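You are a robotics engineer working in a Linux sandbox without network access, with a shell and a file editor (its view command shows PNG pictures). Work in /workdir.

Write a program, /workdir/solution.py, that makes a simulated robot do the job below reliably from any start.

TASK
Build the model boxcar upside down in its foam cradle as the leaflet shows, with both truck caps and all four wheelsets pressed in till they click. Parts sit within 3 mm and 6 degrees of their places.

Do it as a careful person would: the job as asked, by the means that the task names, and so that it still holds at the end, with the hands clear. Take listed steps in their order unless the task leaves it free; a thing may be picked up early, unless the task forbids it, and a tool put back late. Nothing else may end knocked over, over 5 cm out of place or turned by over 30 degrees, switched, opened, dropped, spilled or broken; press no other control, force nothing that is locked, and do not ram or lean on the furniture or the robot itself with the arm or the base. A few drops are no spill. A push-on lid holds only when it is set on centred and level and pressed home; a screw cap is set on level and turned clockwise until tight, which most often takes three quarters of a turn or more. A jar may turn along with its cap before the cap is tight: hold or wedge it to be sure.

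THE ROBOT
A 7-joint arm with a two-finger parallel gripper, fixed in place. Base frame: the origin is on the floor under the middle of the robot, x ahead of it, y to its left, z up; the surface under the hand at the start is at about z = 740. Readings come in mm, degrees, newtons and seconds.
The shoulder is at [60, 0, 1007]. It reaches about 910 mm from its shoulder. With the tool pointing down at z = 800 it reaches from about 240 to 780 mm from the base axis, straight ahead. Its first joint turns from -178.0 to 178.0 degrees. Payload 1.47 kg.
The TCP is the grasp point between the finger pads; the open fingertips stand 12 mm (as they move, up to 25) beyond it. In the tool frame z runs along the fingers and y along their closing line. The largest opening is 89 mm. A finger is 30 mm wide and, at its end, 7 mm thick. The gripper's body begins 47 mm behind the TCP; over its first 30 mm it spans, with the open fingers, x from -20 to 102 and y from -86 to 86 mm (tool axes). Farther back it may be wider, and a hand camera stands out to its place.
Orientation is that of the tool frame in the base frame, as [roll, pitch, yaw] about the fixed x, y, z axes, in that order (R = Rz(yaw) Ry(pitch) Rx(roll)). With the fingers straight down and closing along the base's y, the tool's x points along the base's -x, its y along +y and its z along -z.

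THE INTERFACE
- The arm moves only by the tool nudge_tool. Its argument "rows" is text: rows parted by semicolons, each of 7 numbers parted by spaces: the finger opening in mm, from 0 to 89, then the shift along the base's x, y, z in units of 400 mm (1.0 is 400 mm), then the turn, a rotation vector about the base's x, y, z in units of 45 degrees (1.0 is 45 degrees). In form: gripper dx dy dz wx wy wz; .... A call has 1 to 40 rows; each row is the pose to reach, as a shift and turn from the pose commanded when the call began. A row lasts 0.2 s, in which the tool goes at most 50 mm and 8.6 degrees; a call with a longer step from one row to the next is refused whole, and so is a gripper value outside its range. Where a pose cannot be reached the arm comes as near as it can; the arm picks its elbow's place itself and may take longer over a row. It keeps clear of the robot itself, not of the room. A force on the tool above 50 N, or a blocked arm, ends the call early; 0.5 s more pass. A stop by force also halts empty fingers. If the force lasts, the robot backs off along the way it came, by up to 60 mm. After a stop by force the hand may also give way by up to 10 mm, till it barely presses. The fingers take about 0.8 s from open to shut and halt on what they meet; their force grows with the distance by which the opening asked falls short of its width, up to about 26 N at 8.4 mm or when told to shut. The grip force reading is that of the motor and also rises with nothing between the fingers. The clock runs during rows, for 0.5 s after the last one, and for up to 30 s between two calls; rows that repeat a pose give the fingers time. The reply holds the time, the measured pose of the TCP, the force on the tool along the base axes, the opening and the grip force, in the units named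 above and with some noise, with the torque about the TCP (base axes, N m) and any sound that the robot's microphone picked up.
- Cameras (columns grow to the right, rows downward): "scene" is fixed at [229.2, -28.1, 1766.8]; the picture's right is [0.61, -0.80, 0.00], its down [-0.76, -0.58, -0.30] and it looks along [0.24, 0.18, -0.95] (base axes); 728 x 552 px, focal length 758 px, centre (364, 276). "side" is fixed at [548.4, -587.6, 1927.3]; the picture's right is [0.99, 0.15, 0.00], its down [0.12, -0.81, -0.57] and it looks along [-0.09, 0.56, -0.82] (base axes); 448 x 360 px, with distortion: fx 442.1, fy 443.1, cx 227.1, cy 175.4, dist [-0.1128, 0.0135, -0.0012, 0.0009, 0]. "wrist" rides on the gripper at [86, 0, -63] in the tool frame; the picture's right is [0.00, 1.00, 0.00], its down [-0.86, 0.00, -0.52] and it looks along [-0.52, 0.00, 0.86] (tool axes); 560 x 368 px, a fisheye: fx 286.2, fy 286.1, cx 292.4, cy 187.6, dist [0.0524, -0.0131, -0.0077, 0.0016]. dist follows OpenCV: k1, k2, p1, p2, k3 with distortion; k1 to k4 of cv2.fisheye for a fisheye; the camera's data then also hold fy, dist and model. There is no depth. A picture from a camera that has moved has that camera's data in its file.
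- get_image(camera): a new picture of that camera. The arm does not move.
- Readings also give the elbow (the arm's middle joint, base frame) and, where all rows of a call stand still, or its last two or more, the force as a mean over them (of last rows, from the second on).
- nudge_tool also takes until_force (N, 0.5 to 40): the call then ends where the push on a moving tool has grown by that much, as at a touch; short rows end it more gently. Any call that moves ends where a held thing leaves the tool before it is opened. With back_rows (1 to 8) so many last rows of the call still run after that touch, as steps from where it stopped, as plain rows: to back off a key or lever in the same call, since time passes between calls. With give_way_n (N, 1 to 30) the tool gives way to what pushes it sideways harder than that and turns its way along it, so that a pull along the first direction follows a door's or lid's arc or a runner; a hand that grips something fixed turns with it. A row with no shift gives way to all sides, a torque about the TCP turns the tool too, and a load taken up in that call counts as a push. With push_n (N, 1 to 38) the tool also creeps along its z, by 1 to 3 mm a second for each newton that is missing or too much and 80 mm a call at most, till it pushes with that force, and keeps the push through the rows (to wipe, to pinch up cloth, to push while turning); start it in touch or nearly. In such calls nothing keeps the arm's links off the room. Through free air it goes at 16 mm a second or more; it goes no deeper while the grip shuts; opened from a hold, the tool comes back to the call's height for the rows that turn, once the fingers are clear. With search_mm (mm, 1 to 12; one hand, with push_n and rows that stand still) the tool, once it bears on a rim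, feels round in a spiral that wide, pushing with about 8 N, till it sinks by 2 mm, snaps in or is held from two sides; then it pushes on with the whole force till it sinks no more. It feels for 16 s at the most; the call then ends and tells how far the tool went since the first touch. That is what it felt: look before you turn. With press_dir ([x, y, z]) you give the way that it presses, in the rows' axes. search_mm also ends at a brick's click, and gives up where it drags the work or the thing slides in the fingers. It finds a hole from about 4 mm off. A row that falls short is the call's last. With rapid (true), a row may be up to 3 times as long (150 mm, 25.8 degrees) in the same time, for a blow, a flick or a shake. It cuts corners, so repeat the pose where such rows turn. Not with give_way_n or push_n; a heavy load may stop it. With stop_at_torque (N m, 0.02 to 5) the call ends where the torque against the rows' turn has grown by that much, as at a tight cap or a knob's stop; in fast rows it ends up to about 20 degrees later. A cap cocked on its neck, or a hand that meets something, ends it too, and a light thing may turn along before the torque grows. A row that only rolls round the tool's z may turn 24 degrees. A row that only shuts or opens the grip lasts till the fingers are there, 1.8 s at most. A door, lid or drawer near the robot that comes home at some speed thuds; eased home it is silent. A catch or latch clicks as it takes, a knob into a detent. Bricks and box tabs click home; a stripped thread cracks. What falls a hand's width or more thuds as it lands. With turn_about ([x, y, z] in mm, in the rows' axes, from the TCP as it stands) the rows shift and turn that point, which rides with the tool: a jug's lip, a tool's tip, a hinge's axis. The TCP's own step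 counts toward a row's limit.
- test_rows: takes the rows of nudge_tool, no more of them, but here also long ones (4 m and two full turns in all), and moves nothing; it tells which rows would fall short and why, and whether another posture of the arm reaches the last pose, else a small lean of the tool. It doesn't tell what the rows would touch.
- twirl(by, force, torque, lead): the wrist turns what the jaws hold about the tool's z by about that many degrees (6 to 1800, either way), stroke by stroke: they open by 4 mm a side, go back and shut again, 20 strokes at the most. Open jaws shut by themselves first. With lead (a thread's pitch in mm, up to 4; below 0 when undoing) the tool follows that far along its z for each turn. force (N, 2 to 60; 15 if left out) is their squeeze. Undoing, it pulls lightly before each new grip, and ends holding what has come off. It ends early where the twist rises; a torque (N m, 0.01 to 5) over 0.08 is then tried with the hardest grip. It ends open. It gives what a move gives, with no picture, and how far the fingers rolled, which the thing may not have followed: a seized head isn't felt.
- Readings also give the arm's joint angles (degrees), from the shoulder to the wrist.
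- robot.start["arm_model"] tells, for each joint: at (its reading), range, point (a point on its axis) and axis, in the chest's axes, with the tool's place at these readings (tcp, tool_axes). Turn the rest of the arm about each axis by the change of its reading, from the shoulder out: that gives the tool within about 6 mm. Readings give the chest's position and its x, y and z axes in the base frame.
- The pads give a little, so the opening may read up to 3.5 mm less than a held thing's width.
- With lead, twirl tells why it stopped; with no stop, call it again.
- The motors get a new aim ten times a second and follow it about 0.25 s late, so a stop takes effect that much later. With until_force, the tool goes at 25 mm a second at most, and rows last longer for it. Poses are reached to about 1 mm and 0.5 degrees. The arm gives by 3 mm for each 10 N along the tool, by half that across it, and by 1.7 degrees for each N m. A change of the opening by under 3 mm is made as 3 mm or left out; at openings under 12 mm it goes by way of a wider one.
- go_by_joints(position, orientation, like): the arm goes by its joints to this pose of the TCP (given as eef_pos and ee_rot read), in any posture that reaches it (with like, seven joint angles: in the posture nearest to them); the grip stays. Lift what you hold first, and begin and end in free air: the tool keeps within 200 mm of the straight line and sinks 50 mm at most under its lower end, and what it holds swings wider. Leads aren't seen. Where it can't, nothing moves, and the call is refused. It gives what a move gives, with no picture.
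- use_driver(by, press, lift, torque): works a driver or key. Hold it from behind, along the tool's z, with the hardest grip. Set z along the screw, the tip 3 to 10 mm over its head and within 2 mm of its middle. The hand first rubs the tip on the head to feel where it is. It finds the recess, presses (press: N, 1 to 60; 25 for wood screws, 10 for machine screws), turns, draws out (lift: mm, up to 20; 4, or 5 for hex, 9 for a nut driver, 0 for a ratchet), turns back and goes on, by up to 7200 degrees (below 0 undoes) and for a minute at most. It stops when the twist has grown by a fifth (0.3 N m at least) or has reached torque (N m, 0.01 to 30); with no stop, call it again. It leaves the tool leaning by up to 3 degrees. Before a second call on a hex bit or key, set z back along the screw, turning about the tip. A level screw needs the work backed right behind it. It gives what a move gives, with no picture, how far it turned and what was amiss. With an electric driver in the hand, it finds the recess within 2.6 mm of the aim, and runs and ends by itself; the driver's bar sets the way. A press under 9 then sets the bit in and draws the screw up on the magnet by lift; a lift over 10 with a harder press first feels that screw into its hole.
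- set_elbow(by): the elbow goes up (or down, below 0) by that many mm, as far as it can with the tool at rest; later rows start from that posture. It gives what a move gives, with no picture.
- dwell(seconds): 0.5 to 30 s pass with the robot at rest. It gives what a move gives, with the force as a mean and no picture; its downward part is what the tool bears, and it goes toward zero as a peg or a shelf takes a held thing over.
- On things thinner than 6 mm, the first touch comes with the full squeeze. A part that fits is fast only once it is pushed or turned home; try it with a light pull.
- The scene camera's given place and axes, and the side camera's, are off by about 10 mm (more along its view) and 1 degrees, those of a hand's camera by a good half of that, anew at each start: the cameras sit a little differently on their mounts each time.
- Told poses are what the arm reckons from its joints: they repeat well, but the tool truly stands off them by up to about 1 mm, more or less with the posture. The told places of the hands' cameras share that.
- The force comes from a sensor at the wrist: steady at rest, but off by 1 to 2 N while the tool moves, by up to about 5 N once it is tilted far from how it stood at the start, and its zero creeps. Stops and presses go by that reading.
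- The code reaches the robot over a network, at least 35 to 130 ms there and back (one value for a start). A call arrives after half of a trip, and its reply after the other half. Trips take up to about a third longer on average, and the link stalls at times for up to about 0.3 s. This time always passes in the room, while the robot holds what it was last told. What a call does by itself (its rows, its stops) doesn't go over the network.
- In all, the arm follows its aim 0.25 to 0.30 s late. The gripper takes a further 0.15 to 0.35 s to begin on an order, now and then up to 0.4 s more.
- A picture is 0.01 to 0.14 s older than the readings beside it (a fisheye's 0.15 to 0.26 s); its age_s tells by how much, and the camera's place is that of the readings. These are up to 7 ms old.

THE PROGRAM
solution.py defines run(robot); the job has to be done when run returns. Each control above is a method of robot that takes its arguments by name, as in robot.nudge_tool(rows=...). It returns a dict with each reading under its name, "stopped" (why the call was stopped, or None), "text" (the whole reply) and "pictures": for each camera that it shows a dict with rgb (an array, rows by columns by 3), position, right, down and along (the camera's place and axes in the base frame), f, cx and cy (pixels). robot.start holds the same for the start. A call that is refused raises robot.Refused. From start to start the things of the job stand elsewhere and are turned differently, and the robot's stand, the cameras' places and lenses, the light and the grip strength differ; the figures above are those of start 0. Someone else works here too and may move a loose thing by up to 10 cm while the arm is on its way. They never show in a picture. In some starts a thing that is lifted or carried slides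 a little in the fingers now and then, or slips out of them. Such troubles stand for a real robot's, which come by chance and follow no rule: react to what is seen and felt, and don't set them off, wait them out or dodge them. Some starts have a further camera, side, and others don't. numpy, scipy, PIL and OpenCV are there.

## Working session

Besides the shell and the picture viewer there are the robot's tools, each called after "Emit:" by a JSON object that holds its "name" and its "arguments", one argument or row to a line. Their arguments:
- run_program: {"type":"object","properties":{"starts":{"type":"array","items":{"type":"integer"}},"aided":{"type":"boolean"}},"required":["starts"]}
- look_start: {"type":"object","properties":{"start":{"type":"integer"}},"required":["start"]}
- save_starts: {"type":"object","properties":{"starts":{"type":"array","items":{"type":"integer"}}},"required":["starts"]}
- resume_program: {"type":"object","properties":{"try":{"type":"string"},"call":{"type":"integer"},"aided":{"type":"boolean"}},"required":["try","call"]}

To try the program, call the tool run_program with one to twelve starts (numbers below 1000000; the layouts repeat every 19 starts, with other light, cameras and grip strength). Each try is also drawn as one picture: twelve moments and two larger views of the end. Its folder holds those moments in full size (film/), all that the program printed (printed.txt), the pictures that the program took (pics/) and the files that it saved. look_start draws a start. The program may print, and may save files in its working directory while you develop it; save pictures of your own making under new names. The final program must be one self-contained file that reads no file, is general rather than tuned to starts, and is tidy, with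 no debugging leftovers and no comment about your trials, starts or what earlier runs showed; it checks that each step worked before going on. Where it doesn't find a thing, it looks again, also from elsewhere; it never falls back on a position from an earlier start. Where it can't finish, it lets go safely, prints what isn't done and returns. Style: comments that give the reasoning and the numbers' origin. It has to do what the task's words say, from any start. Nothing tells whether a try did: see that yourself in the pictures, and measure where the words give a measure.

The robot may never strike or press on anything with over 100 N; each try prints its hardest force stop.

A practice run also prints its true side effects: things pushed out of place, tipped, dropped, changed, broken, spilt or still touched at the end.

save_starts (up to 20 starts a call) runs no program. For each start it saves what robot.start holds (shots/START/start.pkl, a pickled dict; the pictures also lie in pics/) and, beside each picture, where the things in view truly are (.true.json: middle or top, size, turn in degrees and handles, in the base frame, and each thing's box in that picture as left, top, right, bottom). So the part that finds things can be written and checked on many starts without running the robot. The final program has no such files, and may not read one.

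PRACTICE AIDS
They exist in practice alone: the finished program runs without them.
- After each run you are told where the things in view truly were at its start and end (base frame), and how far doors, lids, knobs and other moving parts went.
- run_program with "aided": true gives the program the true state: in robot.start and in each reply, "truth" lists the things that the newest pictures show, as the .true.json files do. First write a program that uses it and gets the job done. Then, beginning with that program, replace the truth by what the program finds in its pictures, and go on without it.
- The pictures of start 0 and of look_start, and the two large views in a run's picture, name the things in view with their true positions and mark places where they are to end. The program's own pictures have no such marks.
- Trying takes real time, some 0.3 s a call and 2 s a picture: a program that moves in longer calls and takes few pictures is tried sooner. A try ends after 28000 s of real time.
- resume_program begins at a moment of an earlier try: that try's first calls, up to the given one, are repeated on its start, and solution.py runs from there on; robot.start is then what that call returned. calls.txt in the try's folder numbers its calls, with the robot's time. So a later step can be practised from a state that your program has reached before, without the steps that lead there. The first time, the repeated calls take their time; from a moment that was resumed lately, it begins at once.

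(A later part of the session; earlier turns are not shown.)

```bash
cd /workdir && ls && wc -l src/*.py && cat mk.sh && cat src/k_build.py
```

```text
__pycache__
_lib.py
cal0.pkl
cases.py
det.pkl
dev.py
dev.txt
drops.py
g.pkl
lay.py
m1.py
m2.py
m3.py
m4.py
m5.py
m6.py
m7.py
map.py
mk.sh
mont.py
pics
runs
shots
solution.py
src
start0
state.py
sub.py
t_body.py
t_cap.py
t_det.py
t_det2.py
t_det3.py
t_down.py
t_escape.py
t_fk.py
t_furn.py
t_furn2.py
t_gap.py
t_grasp.py
t_hand.py
t_hint.py
t_leaf.py
t_leaf2.py
t_leaf3.py
t_leaf4.py
t_leave.py
t_log.py
t_lump.py
t_miss.py
t_moved.py
t_pics.py
t_pier.py
t_pier2.py
t_pinch.py
t_plan.py
t_post.py
t_press.py
t_rack.py
t_rack2.py
t_route.py
t_slips.py
t_starts.py
t_stops.py
t_stray.py
t_table.py
truth.py
v
    97 src/a_geom.py
   155 src/b_shape.py
   137 src/c_parts.py
   217 src/d_fit.py
   124 src/e_room.py
   121 src/f_arm.py
   226 src/g_pilot.py
   279 src/h_find.py
   224 src/i_grasp.py
   205 src/i_stray.py
   108 src/j_survey.py
   510 src/k_build.py
    30 src/l_main.py
    28 src/x1.py
    38 src/x2.py
    41 src/x3.py
    31 src/xbase.py
     1 src/y0.py
    28 src/y1.py
    26 src/y2.py
    45 src/y3.py
    20 src/y4.py
    13 src/y5.py
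     9 src/y6.py
    56 src/y7.py
    30 src/y8.py
    14 src/y9.py
    10 src/y_state.py
    28 src/z_log.py
  2851 total
#!/bin/bash
# usage: mk.sh main...   builds solution.py from the modules
cd /workdir
cat src/[a-l]_*.py $(for m in "$@"; do echo src/$m.py; done) > solution.py && python -m py_compile solution.py && wc -l solution.py
# ---------------------------------------------------------------- picking up and setting down

TOUCH = 2.0  # N; open fingers fold from about 3 N on their tips


class Picker:
    """Gets a part of the wanted kind into the hand, square and upright."""

    def __init__(self, pilot):
        self.pilot, self.arm, self.bench = pilot, pilot.arm, pilot.bench
        self.grasp, self.opening = None, None
        self.last_seen = self.bench.frame[:3, 3]
        self.missing = False  # whether a part has left the hand and is yet to be found
        self.in_vain = 0      # how many searches have found nothing
        self.upset = set()    # the kinds of which a part may have been turned over
        self.puzzling = set()  # the kinds of which a part did not stand up to a close look

    def next_part(self, kind, goal):
        """The loose part of this kind that is to be taken next, and its grasps, for a hand bound for that goal."""
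        for _ in range(5):
            if self.missing or not self.bench.loose(kind):
                self.in_vain += not search(self.pilot, kind, self.last_seen, kind in self.upset)
                self.missing = False
                if not self.bench.loose(kind) or self.in_vain > 2:
                    break
            options = [(thing, ranked_grasps(thing, self.bench, Posture(goal).wind)) for thing in self.bench.loose(kind)]
            # One that lies askew may be in the way. Else it is the one that is surest and easiest.
            thing, grasps = min(options, key=lambda option: (not option[0].askew, (option[1][0][0] if option[1] else 250)
                                                             + 2000 * max(0, 0.5 - option[0].score)))
            self.last_seen = thing.middle()
            # From above, a part that is upside down looks much like one that isn't.
            if thing.sure or thing.sure is None and (kind not in self.upset or len(kind.rolls) > 1):
                return thing, grasps
            self.bench.forget(thing)
            self.missing = not examine(self.pilot, kind, thing.middle(), thing.T) and thing.askew
        raise Trouble(f"no loose {kind.name} was found")

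    def take(self, thing, grasps):
        """One step towards holding the part. Tells whether it is now held so that it can be fitted."""
        if not self.hover(thing, grasps):
            self.drag(thing)
        elif self.confirm(thing) and self.close_on(thing):
            if self.grasp.fits:
                return True
            self.set_down()
        return False

    def hover(self, thing, grasps):
        for _, self.grasp, self.opening in grasps:
            hover = self.grasp.tool(thing.T) @ flat(z=-HOVER)
            # Wide open, the fingers hide less.
            wide = not thing.askew and self.pilot.gap(Posture(hover), 89, self.bench.blocks()) > 10
            if self.pilot.travel(hover, 89 if wide else self.opening):
                return True
        return False

    def confirm(self, thing):
        """Has a close look at an upright part. Tells whether it still lies where it was last seen."""
        if thing.askew:
            dbg('approach', thing.kind.name, self.grasp)
            return True
        view, before = self.arm.look(), thing.T
        notice(view, self.bench)
        T, agreement = settle(view, thing.kind, thing.T, self.bench.level)
        dbg('approach', thing.kind.name, self.grasp, 'moved', untwist(inv(before) @ T), 'agree', round(agreement, 2), thing in self.bench.things)
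        if agreement < 0.55 or thing not in self.bench.things:
            self.bench.forget(thing)
            if thing.kind in self.puzzling and not thing.sure:
                self.doubt(thing)
                self.bench.things.append(thing)
            self.puzzling.add(thing.kind)
            return False
        # Of the headings that look alike, it keeps the one that the hand has been turned for.
        turn = yaw_of(T) - yaw_of(before)
        least_turn = wrap(turn, thing.kind.period) if thing.kind.period else 0
        thing.T = T @ flat(yaw=least_turn - turn)
        return norm((T - before)[:3, 3]) < 8 and abs(least_turn) < 12

    def drag(self, thing):
        """Pulls a part that the jaws can't get round out to open ground."""
        arm, pilot = self.arm, self.pilot
        if not thing.askew and any(map(pilot.travel, itertools.islice(pilot.viewpoints(thing.middle(), 170), 4))):
            arm.jaws(89)
            if not self.confirm(thing):
                return
        for tool, shift in itertools.islice(drags(thing, self.bench), 6):
            if pilot.travel(shifted(tool, 12 * UP), 0):
                if arm.feel(-18 * UP, TOUCH):
                    # By the arm's give, 1.5 mm further down it bears with about 5 N.
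                    arm.go(shifted(arm.aim, -1.5 * UP))
                    arm.go(shifted(arm.aim, shift), 5, rest=0, until_force=15)
                dbg('drag', thing.kind.name, shift, arm.stopped, (arm.tool - tool)[:3, 3])
                self.moved(thing, shifted(thing.T, (arm.tool - tool)[:3, 3] * [1, 1, 0]))
                arm.rise(30, 8)
                return
        dbg('no way', thing.kind.name)
        self.bench.forget(thing)  # it may have been seen wrongly, so it is looked for afresh

    def close_on(self, thing):
        """Goes down round the part, shuts the jaws and lifts. Tells whether the part came along."""
        arm, grasp = self.arm, self.grasp
        if room_for(grasp.tool(thing.T), self.opening, self.bench.blocks(without=[thing])) < -0.5:
            return False
        # The tips must not be lower than planned at any opening on the way to the grip.
        longest = max(tip_length(width) for width in np.linspace(grasp.width, self.opening, 5))
        goal = grasp.tool(thing.T) @ flat(z=tip_length(grasp.width) - longest)
        way = goal[:3, 2]
        arm.jaws(self.opening)
        if not arm.go(goal @ flat(z=-26), 10):
            return False
        # For a thin part the table is felt for, as the arm may be a millimetre off in height.
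        touched = arm.feel(way * (30 if grasp.thin else 26), TOUCH, 1.5)
        short, gone = (goal - arm.tool)[:3, 3] @ way, False
        dbg('down', touched, round(short, 2))
        if short < 2.5:
            if touched:
                arm.go(arm.aim @ flat(z=tip_length(self.opening) - longest - 0.7))
            arm.jaws(0)
            dbg('shut', arm.width, grasp.width)
            if grasp.width - 3.5 < arm.width < grasp.span + 2.5:
                self.pilot.held, self.pilot.in_hand = thing, grasp.in_hand
                arm.rise(30, 8)
                return self.holds()
            gone = arm.width < 1.5 and not thing.askew  # someone may have moved it since the last look
            arm.jaws(self.opening)
        arm.go(goal @ flat(z=-HOVER), 10)
        self.bench.balks.append(goal)
        self.doubt(thing)
        if gone:
            self.lose(thing, thing.middle())
        return False

    def doubt(self, thing):
        """The part was not as it seemed, and is to be examined before it is taken again."""
        self.upset.add(thing.kind)
        thing.sure = False

    def moved(self, thing, T):
        """Notes where a part has been put. One that was askew may have tipped any way."""
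        thing.T = T
        self.last_seen = thing.middle()
        if thing.askew:
            self.doubt(thing)

    def holds(self):
        """Whether the part is still between the fingers. If it isn't, it has to be looked for."""
        pilot = self.pilot
        if pilot.held and self.arm.width < max(1.5, self.grasp.width - 4):
            dbg('LOST', pilot.held.kind.name, apply(inv(self.bench.frame), self.arm.tool[:3, 3]))
            print('LOST', pilot.held.kind.name, len(self.arm.robot.log))
            self.lose(pilot.held, self.arm.tool[:3, 3])
            pilot.held = None
        return pilot.held is not None

    def lose(self, thing, place):
        self.doubt(thing)
        self.bench.forget(thing)
        self.last_seen, self.missing = place, True

    def spots(self):
        """Free spots well within reach for the held part, the nearest first: (tool, the part as it will lie)."""
        bench, grasp, thing = self.bench, self.grasp, self.pilot.held
        obstacles, aim = bench.blocks(without=[thing]), self.arm.aim
        points = bench.cells[::2, ::2].reshape(-1, 3)
        points = points[bench.over_table(points, 60) & (abs(norm((points - SHOULDER)[:, :2]) - 500) < 150)]
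        points = points[np.argsort(norm(points - aim[:3, 3]))]
        for spare, (release, lying) in itertools.product((30, 15), grasp.releases()):
            upright = lean_of(thing.kind.righted(lying)) < 10
            heading = swing_and_heading(aim)[1] - swing_and_heading(release)[1]
            # A part that will have to be turned further gets another heading each time.
            turns = sorted(range(-180, 180, 30), key=abs) if upright else RANDOM.permutation(range(0, 360, 30))
            tried = []
            for point, turn in itertools.product(points, turns):
                if len(tried) == 3:
                    break
                if any(norm(point - other) < 60 for other in tried):
                    continue
                tool, there = flat(*point, heading + turn) @ release, Thing(thing.kind, flat(*point, heading + turn) @ lying)
                # Turning a part over takes room for the leaning hand.
                if (clearance(there.blocks(), obstacles[1:], 99) > spare * (1 if upright else 2)
                        and abs(Posture(tool).wind) < 140 and room_for(tool, grasp.span + 12, obstacles) > 1):
                    there.T, there.askew = thing.kind.righted(there.T), not upright
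                    if there.askew or any(cost < 12 for cost, _, _ in ranked_grasps(there, bench, dearest=12, without=[thing])):
                        tried.append(point)
                        yield tool, there

    def set_down(self):
        """Puts the held part on the table, where there is room for a square and upright grasp."""
        arm, pilot, thing = self.arm, self.pilot, self.pilot.held
        for tool, there in itertools.islice(self.spots(), 18):
            if pilot.travel(shifted(tool, 10 * UP)):
                hit = arm.feel(-(10 if thing.askew else 16) * UP, TOUCH)
                dbg('set down', apply(inv(self.bench.frame), tool[:3, 3]), 'lean', round(180 - lean_of(tool)), '->', round(lean_of(there.T)), hit, round((arm.tool - tool)[2, 3], 1), arm.width)
                if not self.holds():
                    return
                pilot.held = None
                arm.jaws(self.grasp.span + 12)
                arm.go(arm.aim @ flat(z=-HOVER), 10)
                return self.moved(thing, there.T)
            if not self.holds():
                return
        raise Trouble(f"there is no room to set the {thing.kind.name} down")


# ---------------------------------------------------------------- building

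class Seat:
    """A part's place: on the body, or in the truck of another seat.

    The lead is how far over its place the part first meets the post, the pins or the slots.
    The side is the end of the body over which the hand's camera stands while the part goes in.
    """

    def __init__(self, kind, local, lead, side, truck=None):
        self.kind, self.local, self.lead, self.side, self.truck = kind, local, lead, side, truck
        self.thing, self.clicked, self.refused = None, False, False

    def pose(self, bench):
        return (self.truck.thing.T if self.truck else bench.body) @ self.local

    def settle(self, seen, bench):
        """Notes how the part was seen to sit. Its hole leaves it half a millimetre of play at most."""
        off = (inv(self.pose(bench)) @ seen)[:3, 3]
        turn = wrap(yaw_of(seen) - yaw_of(self.pose(bench)), self.kind.period or 360)
        self.thing.T = self.pose(bench) @ flat(*off[:2] * 0.5 / max(0.5, norm(off[:2])), 0, turn)

    def takes(self, T, bench):
        """Whether a part at T lies in this seat. Heights are seen only to about 2 mm; a truck may have swivelled."""
        off = (T - self.pose(bench))[:3, 3]
        turn = 0 if self.kind in (CAP, TRUCK) else wrap(yaw_of(T) - yaw_of(self.pose(bench)), self.kind.period)
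        return norm(off * [1, 1, 0.7]) < 2.5 and lean_of(T) < 4 and abs(turn) < 6

    def fill(self, bench):
        self.thing = Thing(self.kind, self.pose(bench), fitted=True)
        bench.things.append(self.thing)

    def swivel(self, bench):
        return wrap(yaw_of(self.thing.T) - yaw_of(bench.body), 180)

    def __str__(self):
        end = "" if self.kind.count == 1 else " at the " + ("left" if self.side < 0 else "right") + " end"
        return self.kind.name + end


def leaflet_steps():
    """The seats in the leaflet's order."""
    def on_posts(kind, z):
        return [Seat(kind, flat(side * POST, 0, z, 90 - 90 * side), POST_HEIGHT - z, side) for side in SIDES]

    trucks = on_posts(TRUCK, PLATE + RING)
    return [Seat(WEIGHT, flat(), 6, -1), Seat(UNDERFRAME, flat(), POST_HEIGHT, -1),
            *on_posts(COUPLER, PLATE), *trucks, *on_posts(CAP, PLATE + RING + BOLSTER),
            *(Seat(WHEELSET, flat(end * SLOT, 0, AXLE), 6.5, truck.side, truck) for truck in trucks for end in SIDES)]


# How far a part may rest over its place when it is let go. A cap goes its last 1.2 mm only as it
# clicks. With a wheelset, the fingertips meet the side frames 1.7 mm before the pins are down.
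SHORTFALL = {CAP: 1.2, WHEELSET: 1.7}


class Builder:
    def __init__(self, pilot):
        self.pilot, self.arm, self.bench = pilot, pilot.arm, pilot.bench
        self.picker, self.seats = Picker(pilot), leaflet_steps()

    def build(self):
        for seat in self.seats:
            self.fit_part(seat)
            snap(self.pilot)
        for seat in self.seats:
            if seat.kind is TRUCK:
                self.square(seat, 2)

    def fit_part(self, seat):
        """Works on one seat till its part is seen in it, and has clicked if it is one that does."""
        picker, bench, jostled = self.picker, self.bench, True
        for _ in range(18):
            thing, grasps = picker.next_part(seat.kind, self.over(seat.pose(bench), seat.side, 25))
            # Any work on a truck may swivel it, and a wheelset in the hand hides too much of it.
            if seat.truck and jostled and not thing.askew:
                self.square(seat.truck, 4)
                jostled = False
            if seat.takes(thing.T, bench) and not seat.refused:
                dbg('adopt', seat)
                bench.forget(thing)  # it has fallen right into its place
                seat.fill(bench)
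                seat.settle(thing.T, bench)
                self.arm.heard.clear()
            elif picker.take(thing, grasps):
                seat.refused, jostled = False, True
                self.put_in(seat)
                if seat.thing and not self.check(seat) and seat.kind not in SHORTFALL:
                    self.give_up(seat)
            # A part that has to click is felt for even where the picture leaves it in doubt.
            if seat.thing and (seat.kind not in SHORTFALL or any(self.click_home(seat) for _ in range(2))):
                return
            if seat.thing:
                seat.refused = True
                self.give_up(seat)
        raise Trouble(f"the {seat} would not go home")

    def give_up(self, seat):
        """The part is not home after all. It has to be found and taken again."""
        dbg('give up', seat)
        self.picker.lose(seat.thing, seat.thing.middle())
        thing, seat.thing = seat.thing, None
        self.picker.missing = not examine(self.pilot, seat.kind, thing.middle(), thing.T)

    def unfinished(self):
        return [str(seat) for seat in self.seats if not seat.thing or (seat.kind in SHORTFALL and not seat.clicked)]

    # ---- measuring

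    def fit_scene(self, view, side, extra, without=None):
        """Fits the model so far and any further sightings to a picture, each thing hiding the others.

        Tells whether the truck at this end was seen clearly.
        """
        bench, holding = self.bench, any(sighting.held for sighting in extra)
        view.slack = Guess(np.eye(4), [0.7, 0.7, 0.15, 0.05, 0.05, 0.15])
        body = Sighting(view, BODY, Guess(bench.body, [1e-3] * 6))
        parts = {seat: Sighting(view, seat.kind.shape, Guess(seat.thing.T, [0.3, 0.3, 0.05, 0.05, 0.05, 0.3]))
                 for seat in self.seats if seat.thing and seat.kind is not WEIGHT and seat is not without}
        everything = [body, *parts.values(), *extra]
        for sighting in everything:
            sighting.screens = [other for other in everything if other is not sighting]
        # A truck swivels freely on its post, and takes its wheelsets along.
        trucks = [seat for seat in parts if seat.kind is TRUCK and seat.side == side]
        for truck in trucks:
            T = flat(*truck.pose(bench)[:3, 3], yaw_of(truck.thing.T))
            parts[truck].guess = Guess(T, [0.1, 0.1, 0.05, 0.05, 0.05, 3])
            parts[truck].swivel(20 if holding else 90)
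            for seat in parts:
                if seat.truck is truck:
                    parts[seat].guess = Guess(parts[truck].guess.T @ seat.local, [0.5, 0.5, 0.5, 1, 0.05, 2])
        fit(everything, [view.slack] + [sighting.guess for sighting in everything], (4, 3, 2, 1.5, 1.5))
        for truck in trucks:
            if parts[truck].agreement() > (0.62 if holding else 0.5):
                self.swivelled(truck, parts[truck].guess.T)
        NOTE.setdefault('fits', []).append((len(self.arm.robot.log), view.slack.T, [(s.guess.T, t.kind.name) for t, s in parts.items()], extra[0].guess.T if extra else None, extra and [k.name for k in KINDS if k.shape is extra[0].shape][0], extra and extra[0].held))
        self.dev = 'slack %s body %.2f truck %s' % (untwist(view.slack.T)[[0, 1, 2, 5]], body.agreement(), [(round(wrap(yaw_of(t.thing.T) - yaw_of(bench.body), 180), 1), round(parts[t].agreement(), 2)) for t in trucks])
        return any(parts[truck].agreement() > 0.6 for truck in trucks)

    def measure(self, seat):
        """Fits the held part and the model in one picture: the tool's pose as the model sees it."""
        view = self.arm.look()
        held = fit_in_hand(view, seat.kind, self.picker.grasp.in_hand)
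        self.fit_scene(view, seat.side, [held])
        dbg('measure', self.dev, 'hand', untwist(inv(self.picker.grasp.in_hand) @ held.guess.T), round(held.agreement(), 2))
        self.pilot.in_hand = held.guess.T
        return view.tool @ view.slack.T

    # ---- putting a part in

    def tool_at(self, seat):
        """The tool's pose that has the held part in its seat, with the camera beyond the body's end."""
        T, in_hand = seat.pose(self.bench), self.pilot.in_hand
        heading = yaw_of(self.bench.body) + 90 - 90 * seat.side
        if seat.kind is CAP:
            return flat(*T[:3, 3], heading - yaw_of(inv(in_hand))) @ inv(in_hand)
        tools = [T @ flat(yaw=yaw) @ inv(in_hand) for yaw in range(0, 360, seat.kind.period)]
        return min(tools, key=lambda tool: abs(wrap(yaw_of(tool) - heading)))

    def line_up(self, seat):
        """Brings the part to 3 mm over where it may first touch. Returns the way from there into the seat."""
        arm, lags = self.arm, []
        for attempt in range(4):
            arm.follow([arm.aim] * 2)
            if not self.picker.holds():
                return None
            seen = self.measure(seat)
            if seat.truck and abs(seat.truck.swivel(self.bench)) > 15:
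                return None  # the truck has to be turned back first
            # In the arm's own reckoning; it settles a few tenths of a millimetre off its aim.
            home = arm.tool @ inv(seen) @ self.tool_at(seat)
            lags.append(untwist(inv(arm.aim) @ arm.tool))
            goal = shifted(home, (seat.lead + 3) * UP) @ twist(-np.mean(lags, axis=0))
            off = untwist(inv(arm.tool) @ home)
            dbg('off', off)
            reach = max(seat.kind.high[0], 20)
            if attempt and np.hypot(off[0], abs(off[1]) + reach * np.radians(abs(off[5]))) < 0.6:
                break
            # Steps of under half a millimetre are not followed, so each correction comes from above.
            arm.follow(stride(arm.aim, shifted(goal, 3 * UP), 30) + [shifted(goal, k * UP) for k in (3, 1.5, 0)])
        return home

    def put_in(self, seat):
        """Carries the held part to its seat and lowers it in. One that won't go in is put back on the table."""
        arm, pilot, picker = self.arm, self.pilot, self.picker
        arm.heard.clear()
        # It comes in high, as the part may have slid down in the jaws by all of the grip's depth.
        arrived = pilot.travel(shifted(self.tool_at(seat), (seat.lead + 15) * UP))
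        for attempt in range(4 if arrived else 0):
            home = self.line_up(seat)
            if home is None:
                break
            # A coupler that lands on the post would soon swing in the jaws. A cap is let go just short of
            # its catch: one that meets it with a jolt latches there, too high, and leaves the truck loose.
            force, beyond = {COUPLER: (TOUCH, 3), CAP: (TOUCH, -2.2)}.get(seat.kind, (4, 3))
            arm.feel(((home - arm.tool)[2, 3] - beyond) * UP, force, 0.7 if seat.kind is CAP else 1.0)
            short = (arm.tool - home)[2, 3] - SHORTFALL.get(seat.kind, 0)
            dbg('sunk', seat, round(short, 2))
            # Once it is well on the post, a part finds the rest of its way by itself.
            allowed = max(2.2, seat.lead / 2 - 1)
            if short > allowed and attempt and seat.kind not in (WHEELSET, COUPLER) and picker.holds():
                arm.push(8, search_mm=2.5)
                short = (arm.tool - home)[2, 3] - SHORTFALL.get(seat.kind, 0)
                dbg('search', round(short, 2))
                arm.aim = arm.tool
            if not picker.holds():
                return
            if short < allowed:
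                self.bench.forget(pilot.held)
                pilot.held = None
                seat.fill(self.bench)
                arm.jaws(picker.grasp.width + 8)
                arm.rise(25, 6)
                return
            arm.go(shifted(arm.aim, ((home - arm.tool)[2, 3] + seat.lead + 6) * UP), 4)
        if picker.holds():
            picker.doubt(pilot.held)
            picker.set_down()

    def over(self, T, side, height):
        """The upright tool over this place of the model, with the camera beyond that end."""
        heading = yaw_of(self.bench.body) + 90 - 90 * side
        return pose(T[:3, 3] + height * UP, downward(heading + wrap(yaw_of(T) - heading, 180)))

    def check(self, seat):
        """Looks whether the part that has just been let go lies in its seat."""
        T, kind = seat.pose(self.bench), seat.kind
        where = self.over(T @ flat(40), -seat.side, 65) if kind is COUPLER else self.over(T, seat.side, 65)
        if not self.pilot.travel(where, 70):
            return False
        part = Sighting(self.arm.look(), kind.shape, Guess(T, [0.5, 0.5, 1.5, 1, 0.1 if kind is WHEELSET else 1, 3]))
        if kind is TRUCK:
            part.swivel(90)
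        self.fit_scene(part.view, seat.side, [part], without=seat)
        dbg('check', seat, self.dev, untwist(inv(seat.pose(self.bench)) @ part.guess.T), round(part.agreement(), 2))
        seen = part.agreement() > 0.5 and seat.takes(part.guess.T, self.bench)
        seat.settle(part.guess.T if seen else seat.pose(self.bench), self.bench)
        return seen

    # ---- pressing

    def click_home(self, seat):
        """Presses with the shut fingers, which are rigid, harder step by step and no more than to the click."""
        arm, T = self.arm, seat.pose(self.bench)
        if seat.kind is CAP:
            T, top = flat(*T[:3, 3], yaw_of(self.bench.body)), CAP.high[2]
        else:
            # The 30 mm fingertips lie across the axle, moved out from the cap by 7 mm to clear it.
            T, top = T @ flat(7 * np.sign(seat.local[0, 3])), 2.25
        home = self.over(T, seat.side, top + tip_length(0))
        if not (self.pilot.travel(shifted(home, 14 * UP), 0) and arm.feel(-18 * UP, TOUCH)):
            return False
        short = (arm.tool - home)[2, 3]
        # A cap clicks at 8 to 11 N and a wheelset at 14 to 16 N. One that stands as low as it does when
        # it is home (0.3 and -2.1 mm, by touch) has clicked unheard, and is only made sure of.
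        seat.clicked = abs(short - (0.3 if seat.kind is CAP else -2.1)) < 0.6
        for force in np.arange(8, 18 if seat.clicked else 28, 1.5) if abs(short) < 3.5 else ():
            arm.push(force)
            if {"snap", "click"} & set(arm.heard):
                seat.clicked = True
                break
        dbg('press', seat, round(short, 1), force if abs(short) < 3.5 else None, arm.heard, round((arm.tool - home)[2, 3], 1))
        arm.ease_off(32)
        if "pop" in arm.heard and seat.truck:
            # From about 20 N on an axle, the truck levers its cap off.
            cap = next(other for other in self.seats if other.kind is CAP and other.side == seat.side)
            cap.clicked = False
            arm.heard.clear()
            if not self.click_home(cap):
                raise Trouble(f"the {cap} came off")
        return seat.clicked

    def square(self, seat, tolerance):
        """Makes sure that a truck is in line with the body, if need be with the jaws on its side frames."""
        arm, bench, felt = self.arm, self.bench, False
        for _ in range(4):
            if not self.pilot.travel(self.over(seat.pose(bench), seat.side, 65), 70):
                break
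            seen = self.fit_scene(arm.look(), seat.side, [])
            dbg('final', self.dev)
            if abs(seat.swivel(bench)) < tolerance and (seen or felt):
                return
            # The pads do the last 12 degrees as they close, and the wrist the rest.
            goal = self.over(seat.pose(bench), seat.side, 7 + tip_length(48))
            turn = seat.swivel(bench) - np.clip(seat.swivel(bench), -12, 12)
            start = pose(goal[:3, 3], spin("z", turn) @ goal[:3, :3])
            if self.pilot.travel(shifted(start, 22 * UP)):
                arm.feel(-22 * UP, TOUCH, 2)
                if (arm.tool - goal)[2, 3] < 4:
                    arm.jaws(44)
                    arm.go(pose(arm.aim[:3, 3], goal[:3, :3]), rest=2)
                    dbg('square', turn, arm.width)
                    felt = arm.width < 49  # the truck is 48 mm wide when it lies flat between the pads
                    if felt:
                        self.swivelled(seat, seat.pose(bench))
                    arm.jaws(70)
                arm.rise(30, 8)
        if abs(seat.swivel(bench)) > 5:
            raise Trouble(f"the {seat} stands askew")

    def swivelled(self, truck, T):
        """Notes how a truck stands. It takes its wheelsets along."""
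        truck.settle(T, self.bench)
        for seat in self.seats:
            if seat.truck is truck and seat.thing:
                seat.thing.T = seat.pose(self.bench)
```

```bash
cd /workdir && cat src/a_geom.py src/b_shape.py src/c_parts.py
```

```text
import copy
import functools
import itertools
import re

import cv2
import numpy as np
from scipy.spatial import ConvexHull
from scipy.spatial.transform import Rotation


# ---------------------------------------------------------------- poses
# A pose is a 4 x 4 matrix, in mm. Angles are in degrees.

UP = np.array([0.0, 0.0, 1.0])


def pose(place=(0, 0, 0), turn=None):
    T = np.eye(4)
    T[:3, 3] = place
    if turn is not None:
        T[:3, :3] = turn
    return T


def spin(axis, degrees):
    return Rotation.from_euler(axis, degrees, degrees=True).as_matrix()


def flat(x=0.0, y=0.0, z=0.0, yaw=0.0):
    return pose((x, y, z), spin("z", yaw))


def inv(T):
    return pose(-T[:3, :3].T @ T[:3, 3], T[:3, :3].T)


def apply(T, points):
    return np.asarray(points, float) @ T[:3, :3].T + T[:3, 3]


def shifted(T, by):
    return pose(T[:3, 3] + by, T[:3, :3])


def twist(six):
    """The pose for a shift and a rotation vector."""
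    return pose(six[:3], Rotation.from_rotvec(six[3:], degrees=True).as_matrix())


def twists(sixes):
    T = np.tile(np.eye(4), (len(sixes), 1, 1))
    T[:, :3, :3], T[:, :3, 3] = Rotation.from_rotvec(sixes[:, 3:], degrees=True).as_matrix(), sixes[:, :3]
    return T


def untwist(T):
    return np.r_[T[:3, 3], Rotation.from_matrix(T[:3, :3]).as_rotvec(degrees=True)]


def yaw_of(T):
    return np.degrees(np.arctan2(T[1, 0], T[0, 0]))


def lean_of(T):
    """The angle between a pose's z axis and the vertical."""
    return np.degrees(np.arccos(np.clip(T[2, 2], -1, 1)))


def wrap(angle, period=360.0):
    return (angle + period / 2) % period - period / 2


def norm(v):
    return np.linalg.norm(v, axis=-1)


def unit(v):
    return v / np.maximum(norm(v), 1e-9)[..., None]


def cross(a, b):
    return np.array([a[1] * b[2] - a[2] * b[1], a[2] * b[0] - a[0] * b[2], a[0] * b[1] - a[1] * b[0]])


def tipping(start, end, about=np.zeros(3)):
    """The least turn about a point that takes one direction to another."""
    axis = cross(start, end)
    turn = Rotation.from_rotvec(unit(axis) * np.arctan2(norm(axis), start @ end)).as_matrix()
    return pose(about - turn @ about, turn)


def downward(heading):
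    """The tool's axes with the fingers straight down and the camera towards this heading."""
    return spin("z", heading) @ np.diag([1.0, -1.0, -1.0])


# ---------------------------------------------------------------- shapes

class Solid:
    """Outlines (the first is the outer one, the rest are holes), extruded along an axis.

    An outline is a circle (a, b, radius) or an anticlockwise list of corners, in the two
    other axes. With marked_ends, the ends count as edges also where they meet another solid.
    """

    SKIN = 0.04  # edge points stand off by this much, so that a solid doesn't hide its own edges

    def __init__(self, outlines, axis, lo, hi, marked_ends=False):
        self.outlines, self.lo, self.hi = outlines, min(lo, hi), max(lo, hi)
        self.marked_ends = marked_ends
        self.axes = np.eye(3)[[k for k in range(3) if k != axis] + [axis]]
        loops = []
        for k, outline in enumerate(outlines):
            if np.ndim(outline) == 1:
                t = np.linspace(0, 2 * np.pi, 24, endpoint=False)
                radius = outline[2] / (np.cos(np.pi / 24) if k else 1)
                outline = np.c_[np.cos(t), np.sin(t)] * radius + outline[:2]
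            loops.append(np.array(outline, float))
        self.tails = np.vstack(loops)
        self.sides = np.vstack([np.roll(loop, -1, 0) - loop for loop in loops])
        self.corners = np.array([np.r_[c, h] for c in loops[0] for h in (lo, hi)]) @ self.axes

    def covers(self, q):
        """Which plane points lie within the outlines (even-odd rule)."""
        t = (q[:, 1:] - self.tails[:, 1]) / np.where(self.sides[:, 1] == 0, 1e-12, self.sides[:, 1])
        crossed = (t >= 0) & (t < 1) & (q[:, :1] < self.tails[:, 0] + t * self.sides[:, 0])
        return crossed.sum(1) % 2 == 1

    def contains(self, points):
        q = points @ self.axes.T
        return (q[:, 2] > self.lo) & (q[:, 2] < self.hi) & self.covers(q[:, :2] + 1e-7)

    def hides(self, points, eye):
        """For which points the line of sight from the eye passes through this solid."""
        p = points @ self.axes.T
        d = self.axes @ eye - p
        d[d == 0] = 1e-9
        t0 = (np.r_[self.tails.min(0), self.lo] - p) / d
        t1 = (np.r_[self.tails.max(0), self.hi] - p) / d
        enter = np.maximum(np.minimum(t0, t1).max(1), 0)
        leave = np.minimum(np.maximum(t0, t1).min(1), 1)
        hit = leave > enter
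        if hit.any():
            q = (p + d * enter[:, None])[hit, :2] + 1e-7
            run = (d * (leave - enter)[:, None])[hit, :2]
            gap = self.tails - q[:, None]
            det = run[:, :1] * self.sides[:, 1] - run[:, 1:] * self.sides[:, 0]
            det[det == 0] = 1e-12
            s = (gap[..., 0] * self.sides[:, 1] - gap[..., 1] * self.sides[:, 0]) / det
            t = (gap[..., 0] * run[:, 1:] - gap[..., 1] * run[:, :1]) / det
            cuts = ((s > 0) & (s < 1) & (t >= 0) & (t <= 1)).any(1)
            hit[hit] = cuts | self.covers(q + run / 2)
        return hit

    def heights(self, spacing):
        n = max(1, int((self.hi - self.lo) / spacing + 0.37))
        return self.lo + (self.hi - self.lo) * (np.arange(n) + 0.5) / n

    def walls(self, spacing):
        """Points all over the faces that run along the axis."""
        ring = np.vstack([tail + np.outer(np.arange(0, 1, spacing / norm(side)), side)
                          for tail, side in zip(self.tails, self.sides)])
        heights = np.linspace(self.lo, self.hi, 2 + int((self.hi - self.lo) / spacing))
        return np.array([np.r_[q, h] for q in ring for h in heights]) @ self.axes

    def edges(self, spacing):
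        """Rows of (point, direction, normal of one face, normal of the other) along the edges."""
        rows = []
        for k, outline in enumerate(self.outlines):
            sign = -1 if k else 1
            if np.ndim(outline) == 1:
                n = max(16, int(2 * np.pi * outline[2] / spacing))
                t = (np.arange(n) + 0.5) * 2 * np.pi / n
                rim = [(outline[:2] + outline[2] * o, sign * o) for o in np.c_[np.cos(t), np.sin(t)]]
            else:
                corners = np.array(outline, float)
                sides = np.roll(corners, -1, 0) - corners
                outs = sign * unit(sides[:, ::-1] * [1, -1])
                rim = []
                for corner, side, out, before in zip(corners, sides, outs, np.roll(outs, 1, 0)):
                    n = int(norm(side) / spacing + 0.37)
                    rim += [(corner + side * (i + 0.5) / n, out) for i in range(n)]
                    if before @ side < -0.3 * norm(side):
                        rows += [(np.r_[corner, h], UP, np.r_[before, 0], np.r_[out, 0])
                                 for h in self.heights(spacing)]
            for (q, out), (h, way) in itertools.product(rim, ((self.lo, -1), (self.hi, 1))):
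                if self.marked_ends:
                    h -= way * 3 * self.SKIN
                rows.append((np.r_[q, h], np.r_[-out[1], out[0], 0], np.r_[out, 0], way * UP))
        return np.array(rows) @ self.axes

    def flanks(self, eye, spacing):
        """Rows as from edges, along the two lines where a round solid turns away from the eye."""
        outline = self.outlines[0]
        if np.ndim(outline) != 1:
            return np.zeros((0, 4, 3))
        to_eye = (self.axes @ eye)[:2] - outline[:2]
        if norm(to_eye) < 1.5 * outline[2]:
            return np.zeros((0, 4, 3))
        rows = []
        for way in (-1, 1):
            t = np.arctan2(to_eye[1], to_eye[0]) + way * np.arccos(outline[2] / norm(to_eye))
            out, round_ = np.array([np.cos(t), np.sin(t), 0]), np.array([-np.sin(t), np.cos(t), 0])
            rows += [(np.r_[outline[:2], h] + outline[2] * out, UP, out + 0.1 * round_, out - 0.1 * round_)
                     for h in self.heights(spacing)]
        return np.array(rows) @ self.axes


def box(x0, x1, y0, y1, z0, z1):
    (x0, x1), (y0, y1) = sorted((x0, x1)), sorted((y0, y1))
    return Solid([[(x0, y0), (x1, y0), (x1, y1), (x0, y1)]], 2, z0, z1)


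def oblong(x, y):
    return [(-x, -y), (x, -y), (x, y), (-x, y)]


class Shape:
    """A rigid thing made of solids. The blanks only hide things: they have no edges to be matched."""

    def __init__(self, solids, spacing=1.2, blanks=()):
        self.solids, self.spacing, self.blanks = solids, spacing, list(blanks)
        self.corners = np.vstack([s.corners for s in solids + self.blanks])
        kept = [np.zeros((0, 4, 3))]
        for solid in solids:
            rows = solid.edges(spacing)
            seam = np.zeros(len(rows), bool)
            for other, (a, b) in itertools.product(solids + self.blanks, ((2, 3), (3, 2))):
                if other is not solid:
                    seam |= other.contains(rows[:, 0] + Solid.SKIN * (2 * rows[:, a] - rows[:, b]))
            kept.append(rows[~seam])
        self.rows = np.vstack(kept)

    def hides(self, points, eye):
        hidden = np.zeros(len(points), bool)
        for solid in self.solids + self.blanks:
            hidden |= solid.hides(points, eye)
        return hidden

    def all_edges(self, eye):
        return np.vstack([self.rows] + [s.flanks(eye, self.spacing) for s in self.solids])

    def seen_edges(self, eye):
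        """The edge rows in sight of the eye, and which of them are outline rather than crease."""
        rows = self.all_edges(eye)
        facing = np.einsum("nkj,nj->nk", rows[:, 2:], eye - rows[:, 0]) > 0
        seen = facing.any(1)
        seen[seen] = ~self.hides(rows[seen, 0] + Solid.SKIN * (rows[seen, 2] + rows[seen, 3]), eye)
        return rows[seen], ~facing[seen].all(1), np.flatnonzero(seen)


# ---------------------------------------------------------------- the kit
# All sizes are in mm and were measured by fitting these shapes to close-up pictures. A part's
# frame has z up as the part is to be fitted, with the origin on its underside (a wheelset: its axle).

POST, PIN = 80.0, 30.0      # the tall posts and the short pins, from the body's middle
POST_HEIGHT = 19.0
BODY_HEIGHT = 64.0          # the body's upper face over the table
PLATE, RING, BOLSTER = 3.7, 3.3, 5.0  # thicknesses of what is stacked on a post
SLOT, AXLE = 18.0, 11.0     # a seated axle, in its truck's frame
SIDES = (-1, 1)
RANDOM = np.random.default_rng(0)


def mirrored(half):
    return half + [(-a, b) for a, b in half[::-1]]


BODY = Shape([box(-114, 114, -28, 28, -36, 0)]
             + [Solid([(s * POST, 0, 3.5)], 2, 0, POST_HEIGHT - 0.4) for s in SIDES]
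             + [Solid([(s * PIN, 0, 2.5)], 2, 0, 5) for s in SIDES],
             spacing=1.5, blanks=[box(-122, 122, -36, 36, -BODY_HEIGHT, -35.99)])

SIDE_FRAME = mirrored([(12.2, 0), (25, 5), (24.5, 16), (21.2, 16), (20.1, 14.4), (20.1, 9.7),
                       (16.1, 9.7), (16.1, 14.4), (15, 16)])

KNUCKLE = [(34.4, -6), (41.5, -6), (41.5, -3.7), (39.2, -3.7), (39.2, 2.1), (43.3, 2.1), (43.3, -1.9),
           (46, -1.9), (46, 6), (34.4, 6)]


class Grip:
    """A place on a part where the pads can take it: the hand's turns there, and the part's width.

    The fingertips go down to the point's z, or to the floor at the lowest; the faces reach up to top.
    An exact grip allows of no tilt and no shift.
    """

    def __init__(self, point, floor, top, width, turns=(0, 180), exact=False):
        self.point, self.floor, self.top, self.width = np.array(point, float), floor, top, width
        self.turns, self.exact = turns, exact


class Kind:
    """A kind of part: how many there are, its shape, its period of symmetry about z, its grips.

    It is fitted with the first of these grips. The rolls are the turns about y that leave it as it was.
    """

    def __init__(self, name, count, shape, period, grips, rolls=(0,)):
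        self.name, self.count, self.shape, self.period, self.grips = name, count, shape, period, grips
        self.low, self.high = shape.corners.min(0), shape.corners.max(0)
        self.middle = (self.low + self.high) / 2
        self.rolls = np.array([pose(self.middle, spin("y", roll)) @ pose(-self.middle) for roll in rolls])

    def bulk(self):
        return np.prod((self.high - self.low)[:2])

    def righted(self, T):
        """Of the poses that look the same as this one, the most upright."""
        return min(T @ self.rolls, key=lean_of)

    def skin(self):
        return np.vstack([solid.walls(1.5) for solid in self.shape.solids])

    def hull(self):
        """The centre of mass, and the normals of the convex hull's faces over their distances from it."""
        points = RANDOM.uniform(self.low, self.high, (20000, 3))
        centre = points[np.any([solid.contains(points) for solid in self.shape.solids], axis=0)].mean(0)
        faces = ConvexHull(self.shape.corners - centre).equations
        return centre, faces[:, :3] / -faces[:, 3:]

    def rest(self, down):
        """Which of its directions ends up down, if it is let go with this one down.

        It tips onto the face that lies under its centre of mass, again and again.
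        """
        faces = self.hull[1]
        for _ in range(6):
            down = faces[(down @ faces.T).argmax(-1)]
        return unit(down)


WEIGHT = Kind(
    "steel weight", 1,
    Shape([Solid([oblong(43, 11), (PIN, 0, 3), (-PIN, 0, 3)], 2, 0, 9)]), 180,
    [Grip((x, 0, 2), 0.5, 9, 22) for x in (0, -25, 25)], rolls=(0, 180))
UNDERFRAME = Kind(
    "underframe", 1,
    Shape([Solid([oblong(113.7, 23), (POST, 0, 4), (-POST, 0, 4)], 2, 0, PLATE), box(-48.2, 48.2, -15, 15, PLATE, 13)]
          + [box(a * 104.7, a * 113.7, b * 4.6, b * 7.5, PLATE, 7) for a in SIDES for b in SIDES], spacing=1.5), 180,
    [Grip((x, 0, 6), 4.3, 13, 30) for x in (0, -28, 28)])
COUPLER = Kind(
    "coupler", 2,
    Shape([Solid([(0, 0, 8.5), (0, 0, 3.9)], 2, 0, RING), box(7, 34.4, -4, 4, 0, RING),
           Solid([KNUCKLE], 2, 0, 10)], spacing=0.8), 360,
    # The knuckle is three times as tall as the ring. The pads end just short of the underframe's ribs.
    [Grip((50.5, 0, 0.8), 0.5, 10, 12, (180,), exact=True), Grip((38, 0, 1), 0.5, 10, 12),
     Grip((0, 0, 0.5), 0.5, RING, 17), Grip((18.75, 0, 0.5), 0.5, RING, 54.5, (90, 270))])
TRUCK = Kind(
    "truck frame", 2,
    Shape([Solid([oblong(7, 20), (0, 0, 4)], 2, 0, BOLSTER)]
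          + [Solid([SIDE_FRAME], 1, s * 20, s * 24) for s in SIDES], spacing=0.8), 180,
    [Grip((0, 0, 5), 0.5, 16, 48), Grip((0, 0, 0.8), 0.5, BOLSTER, 14, (90, 270))]
    + [Grip((0, s * 22, 7), 6, 16, 4) for s in SIDES])
CAP = Kind(
    "truck cap", 2,
    Shape([Solid([(0, 0, 7), (0, 0, 3.7)], 2, 0, 10.7)], spacing=0.8, blanks=[Solid([(0, 0, 5)], 2, 7, 10.7)]), 0,
    [Grip((0, 0, 3), 0.5, 10.7, 14, range(0, 360, 15))])
WHEELSET = Kind(
    "wheelset", 4,
    Shape([Solid([(0, 0, 2.25)], 1, -14.75, 14.75, marked_ends=True)]
          + [Solid([(0, 0, radius)], 1, s * a, s * b) for s in SIDES
             for radius, a, b in ((10.5, 14.75, 15.75), (9.5, 15.75, 18.7), (1.4, 18.7, 25))], spacing=0.8), 180,
    [Grip((0, 0, 3.3), 3.3, 9.5, 37.4)] + [Grip((0, s * 8, -7), -10, 1, 21, (90, 270)) for s in SIDES],
    rolls=range(0, 360, 2))
HOLDER = Kind("wheelset holder", 1, Shape([box(-88, 88, -26, 26, 0, 7)], spacing=2), 180, [])
KINDS = (UNDERFRAME, TRUCK, WEIGHT, COUPLER, WHEELSET, CAP, HOLDER)


def tip_length(opening):
    """How far the fingertips stand beyond the TCP: they swing on 55 mm links (checked by touch)."""
    return np.sqrt(55.0**2 - (opening / 2 - 9.0) ** 2) - 29.8


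# A finger's outline from its tip up: (from, to, thickness behind the pad's face).
FINGER = ((0, 18, 7), (18, 38, 14), (38, 54, 22), (52, 80, 42))


@functools.lru_cache(None)
def finger_screen(opening):
    """What the fingers hide from the hand's camera, a millimetre too large all round."""
    tip, y = tip_length(opening), opening / 2
    return Shape([], blanks=[box(-16.5, 16.5, s * (y - 0.5), s * (y + thick + 1), tip - top, tip - foot + 1)
                             for s in SIDES for foot, top, thick in FINGER])
```

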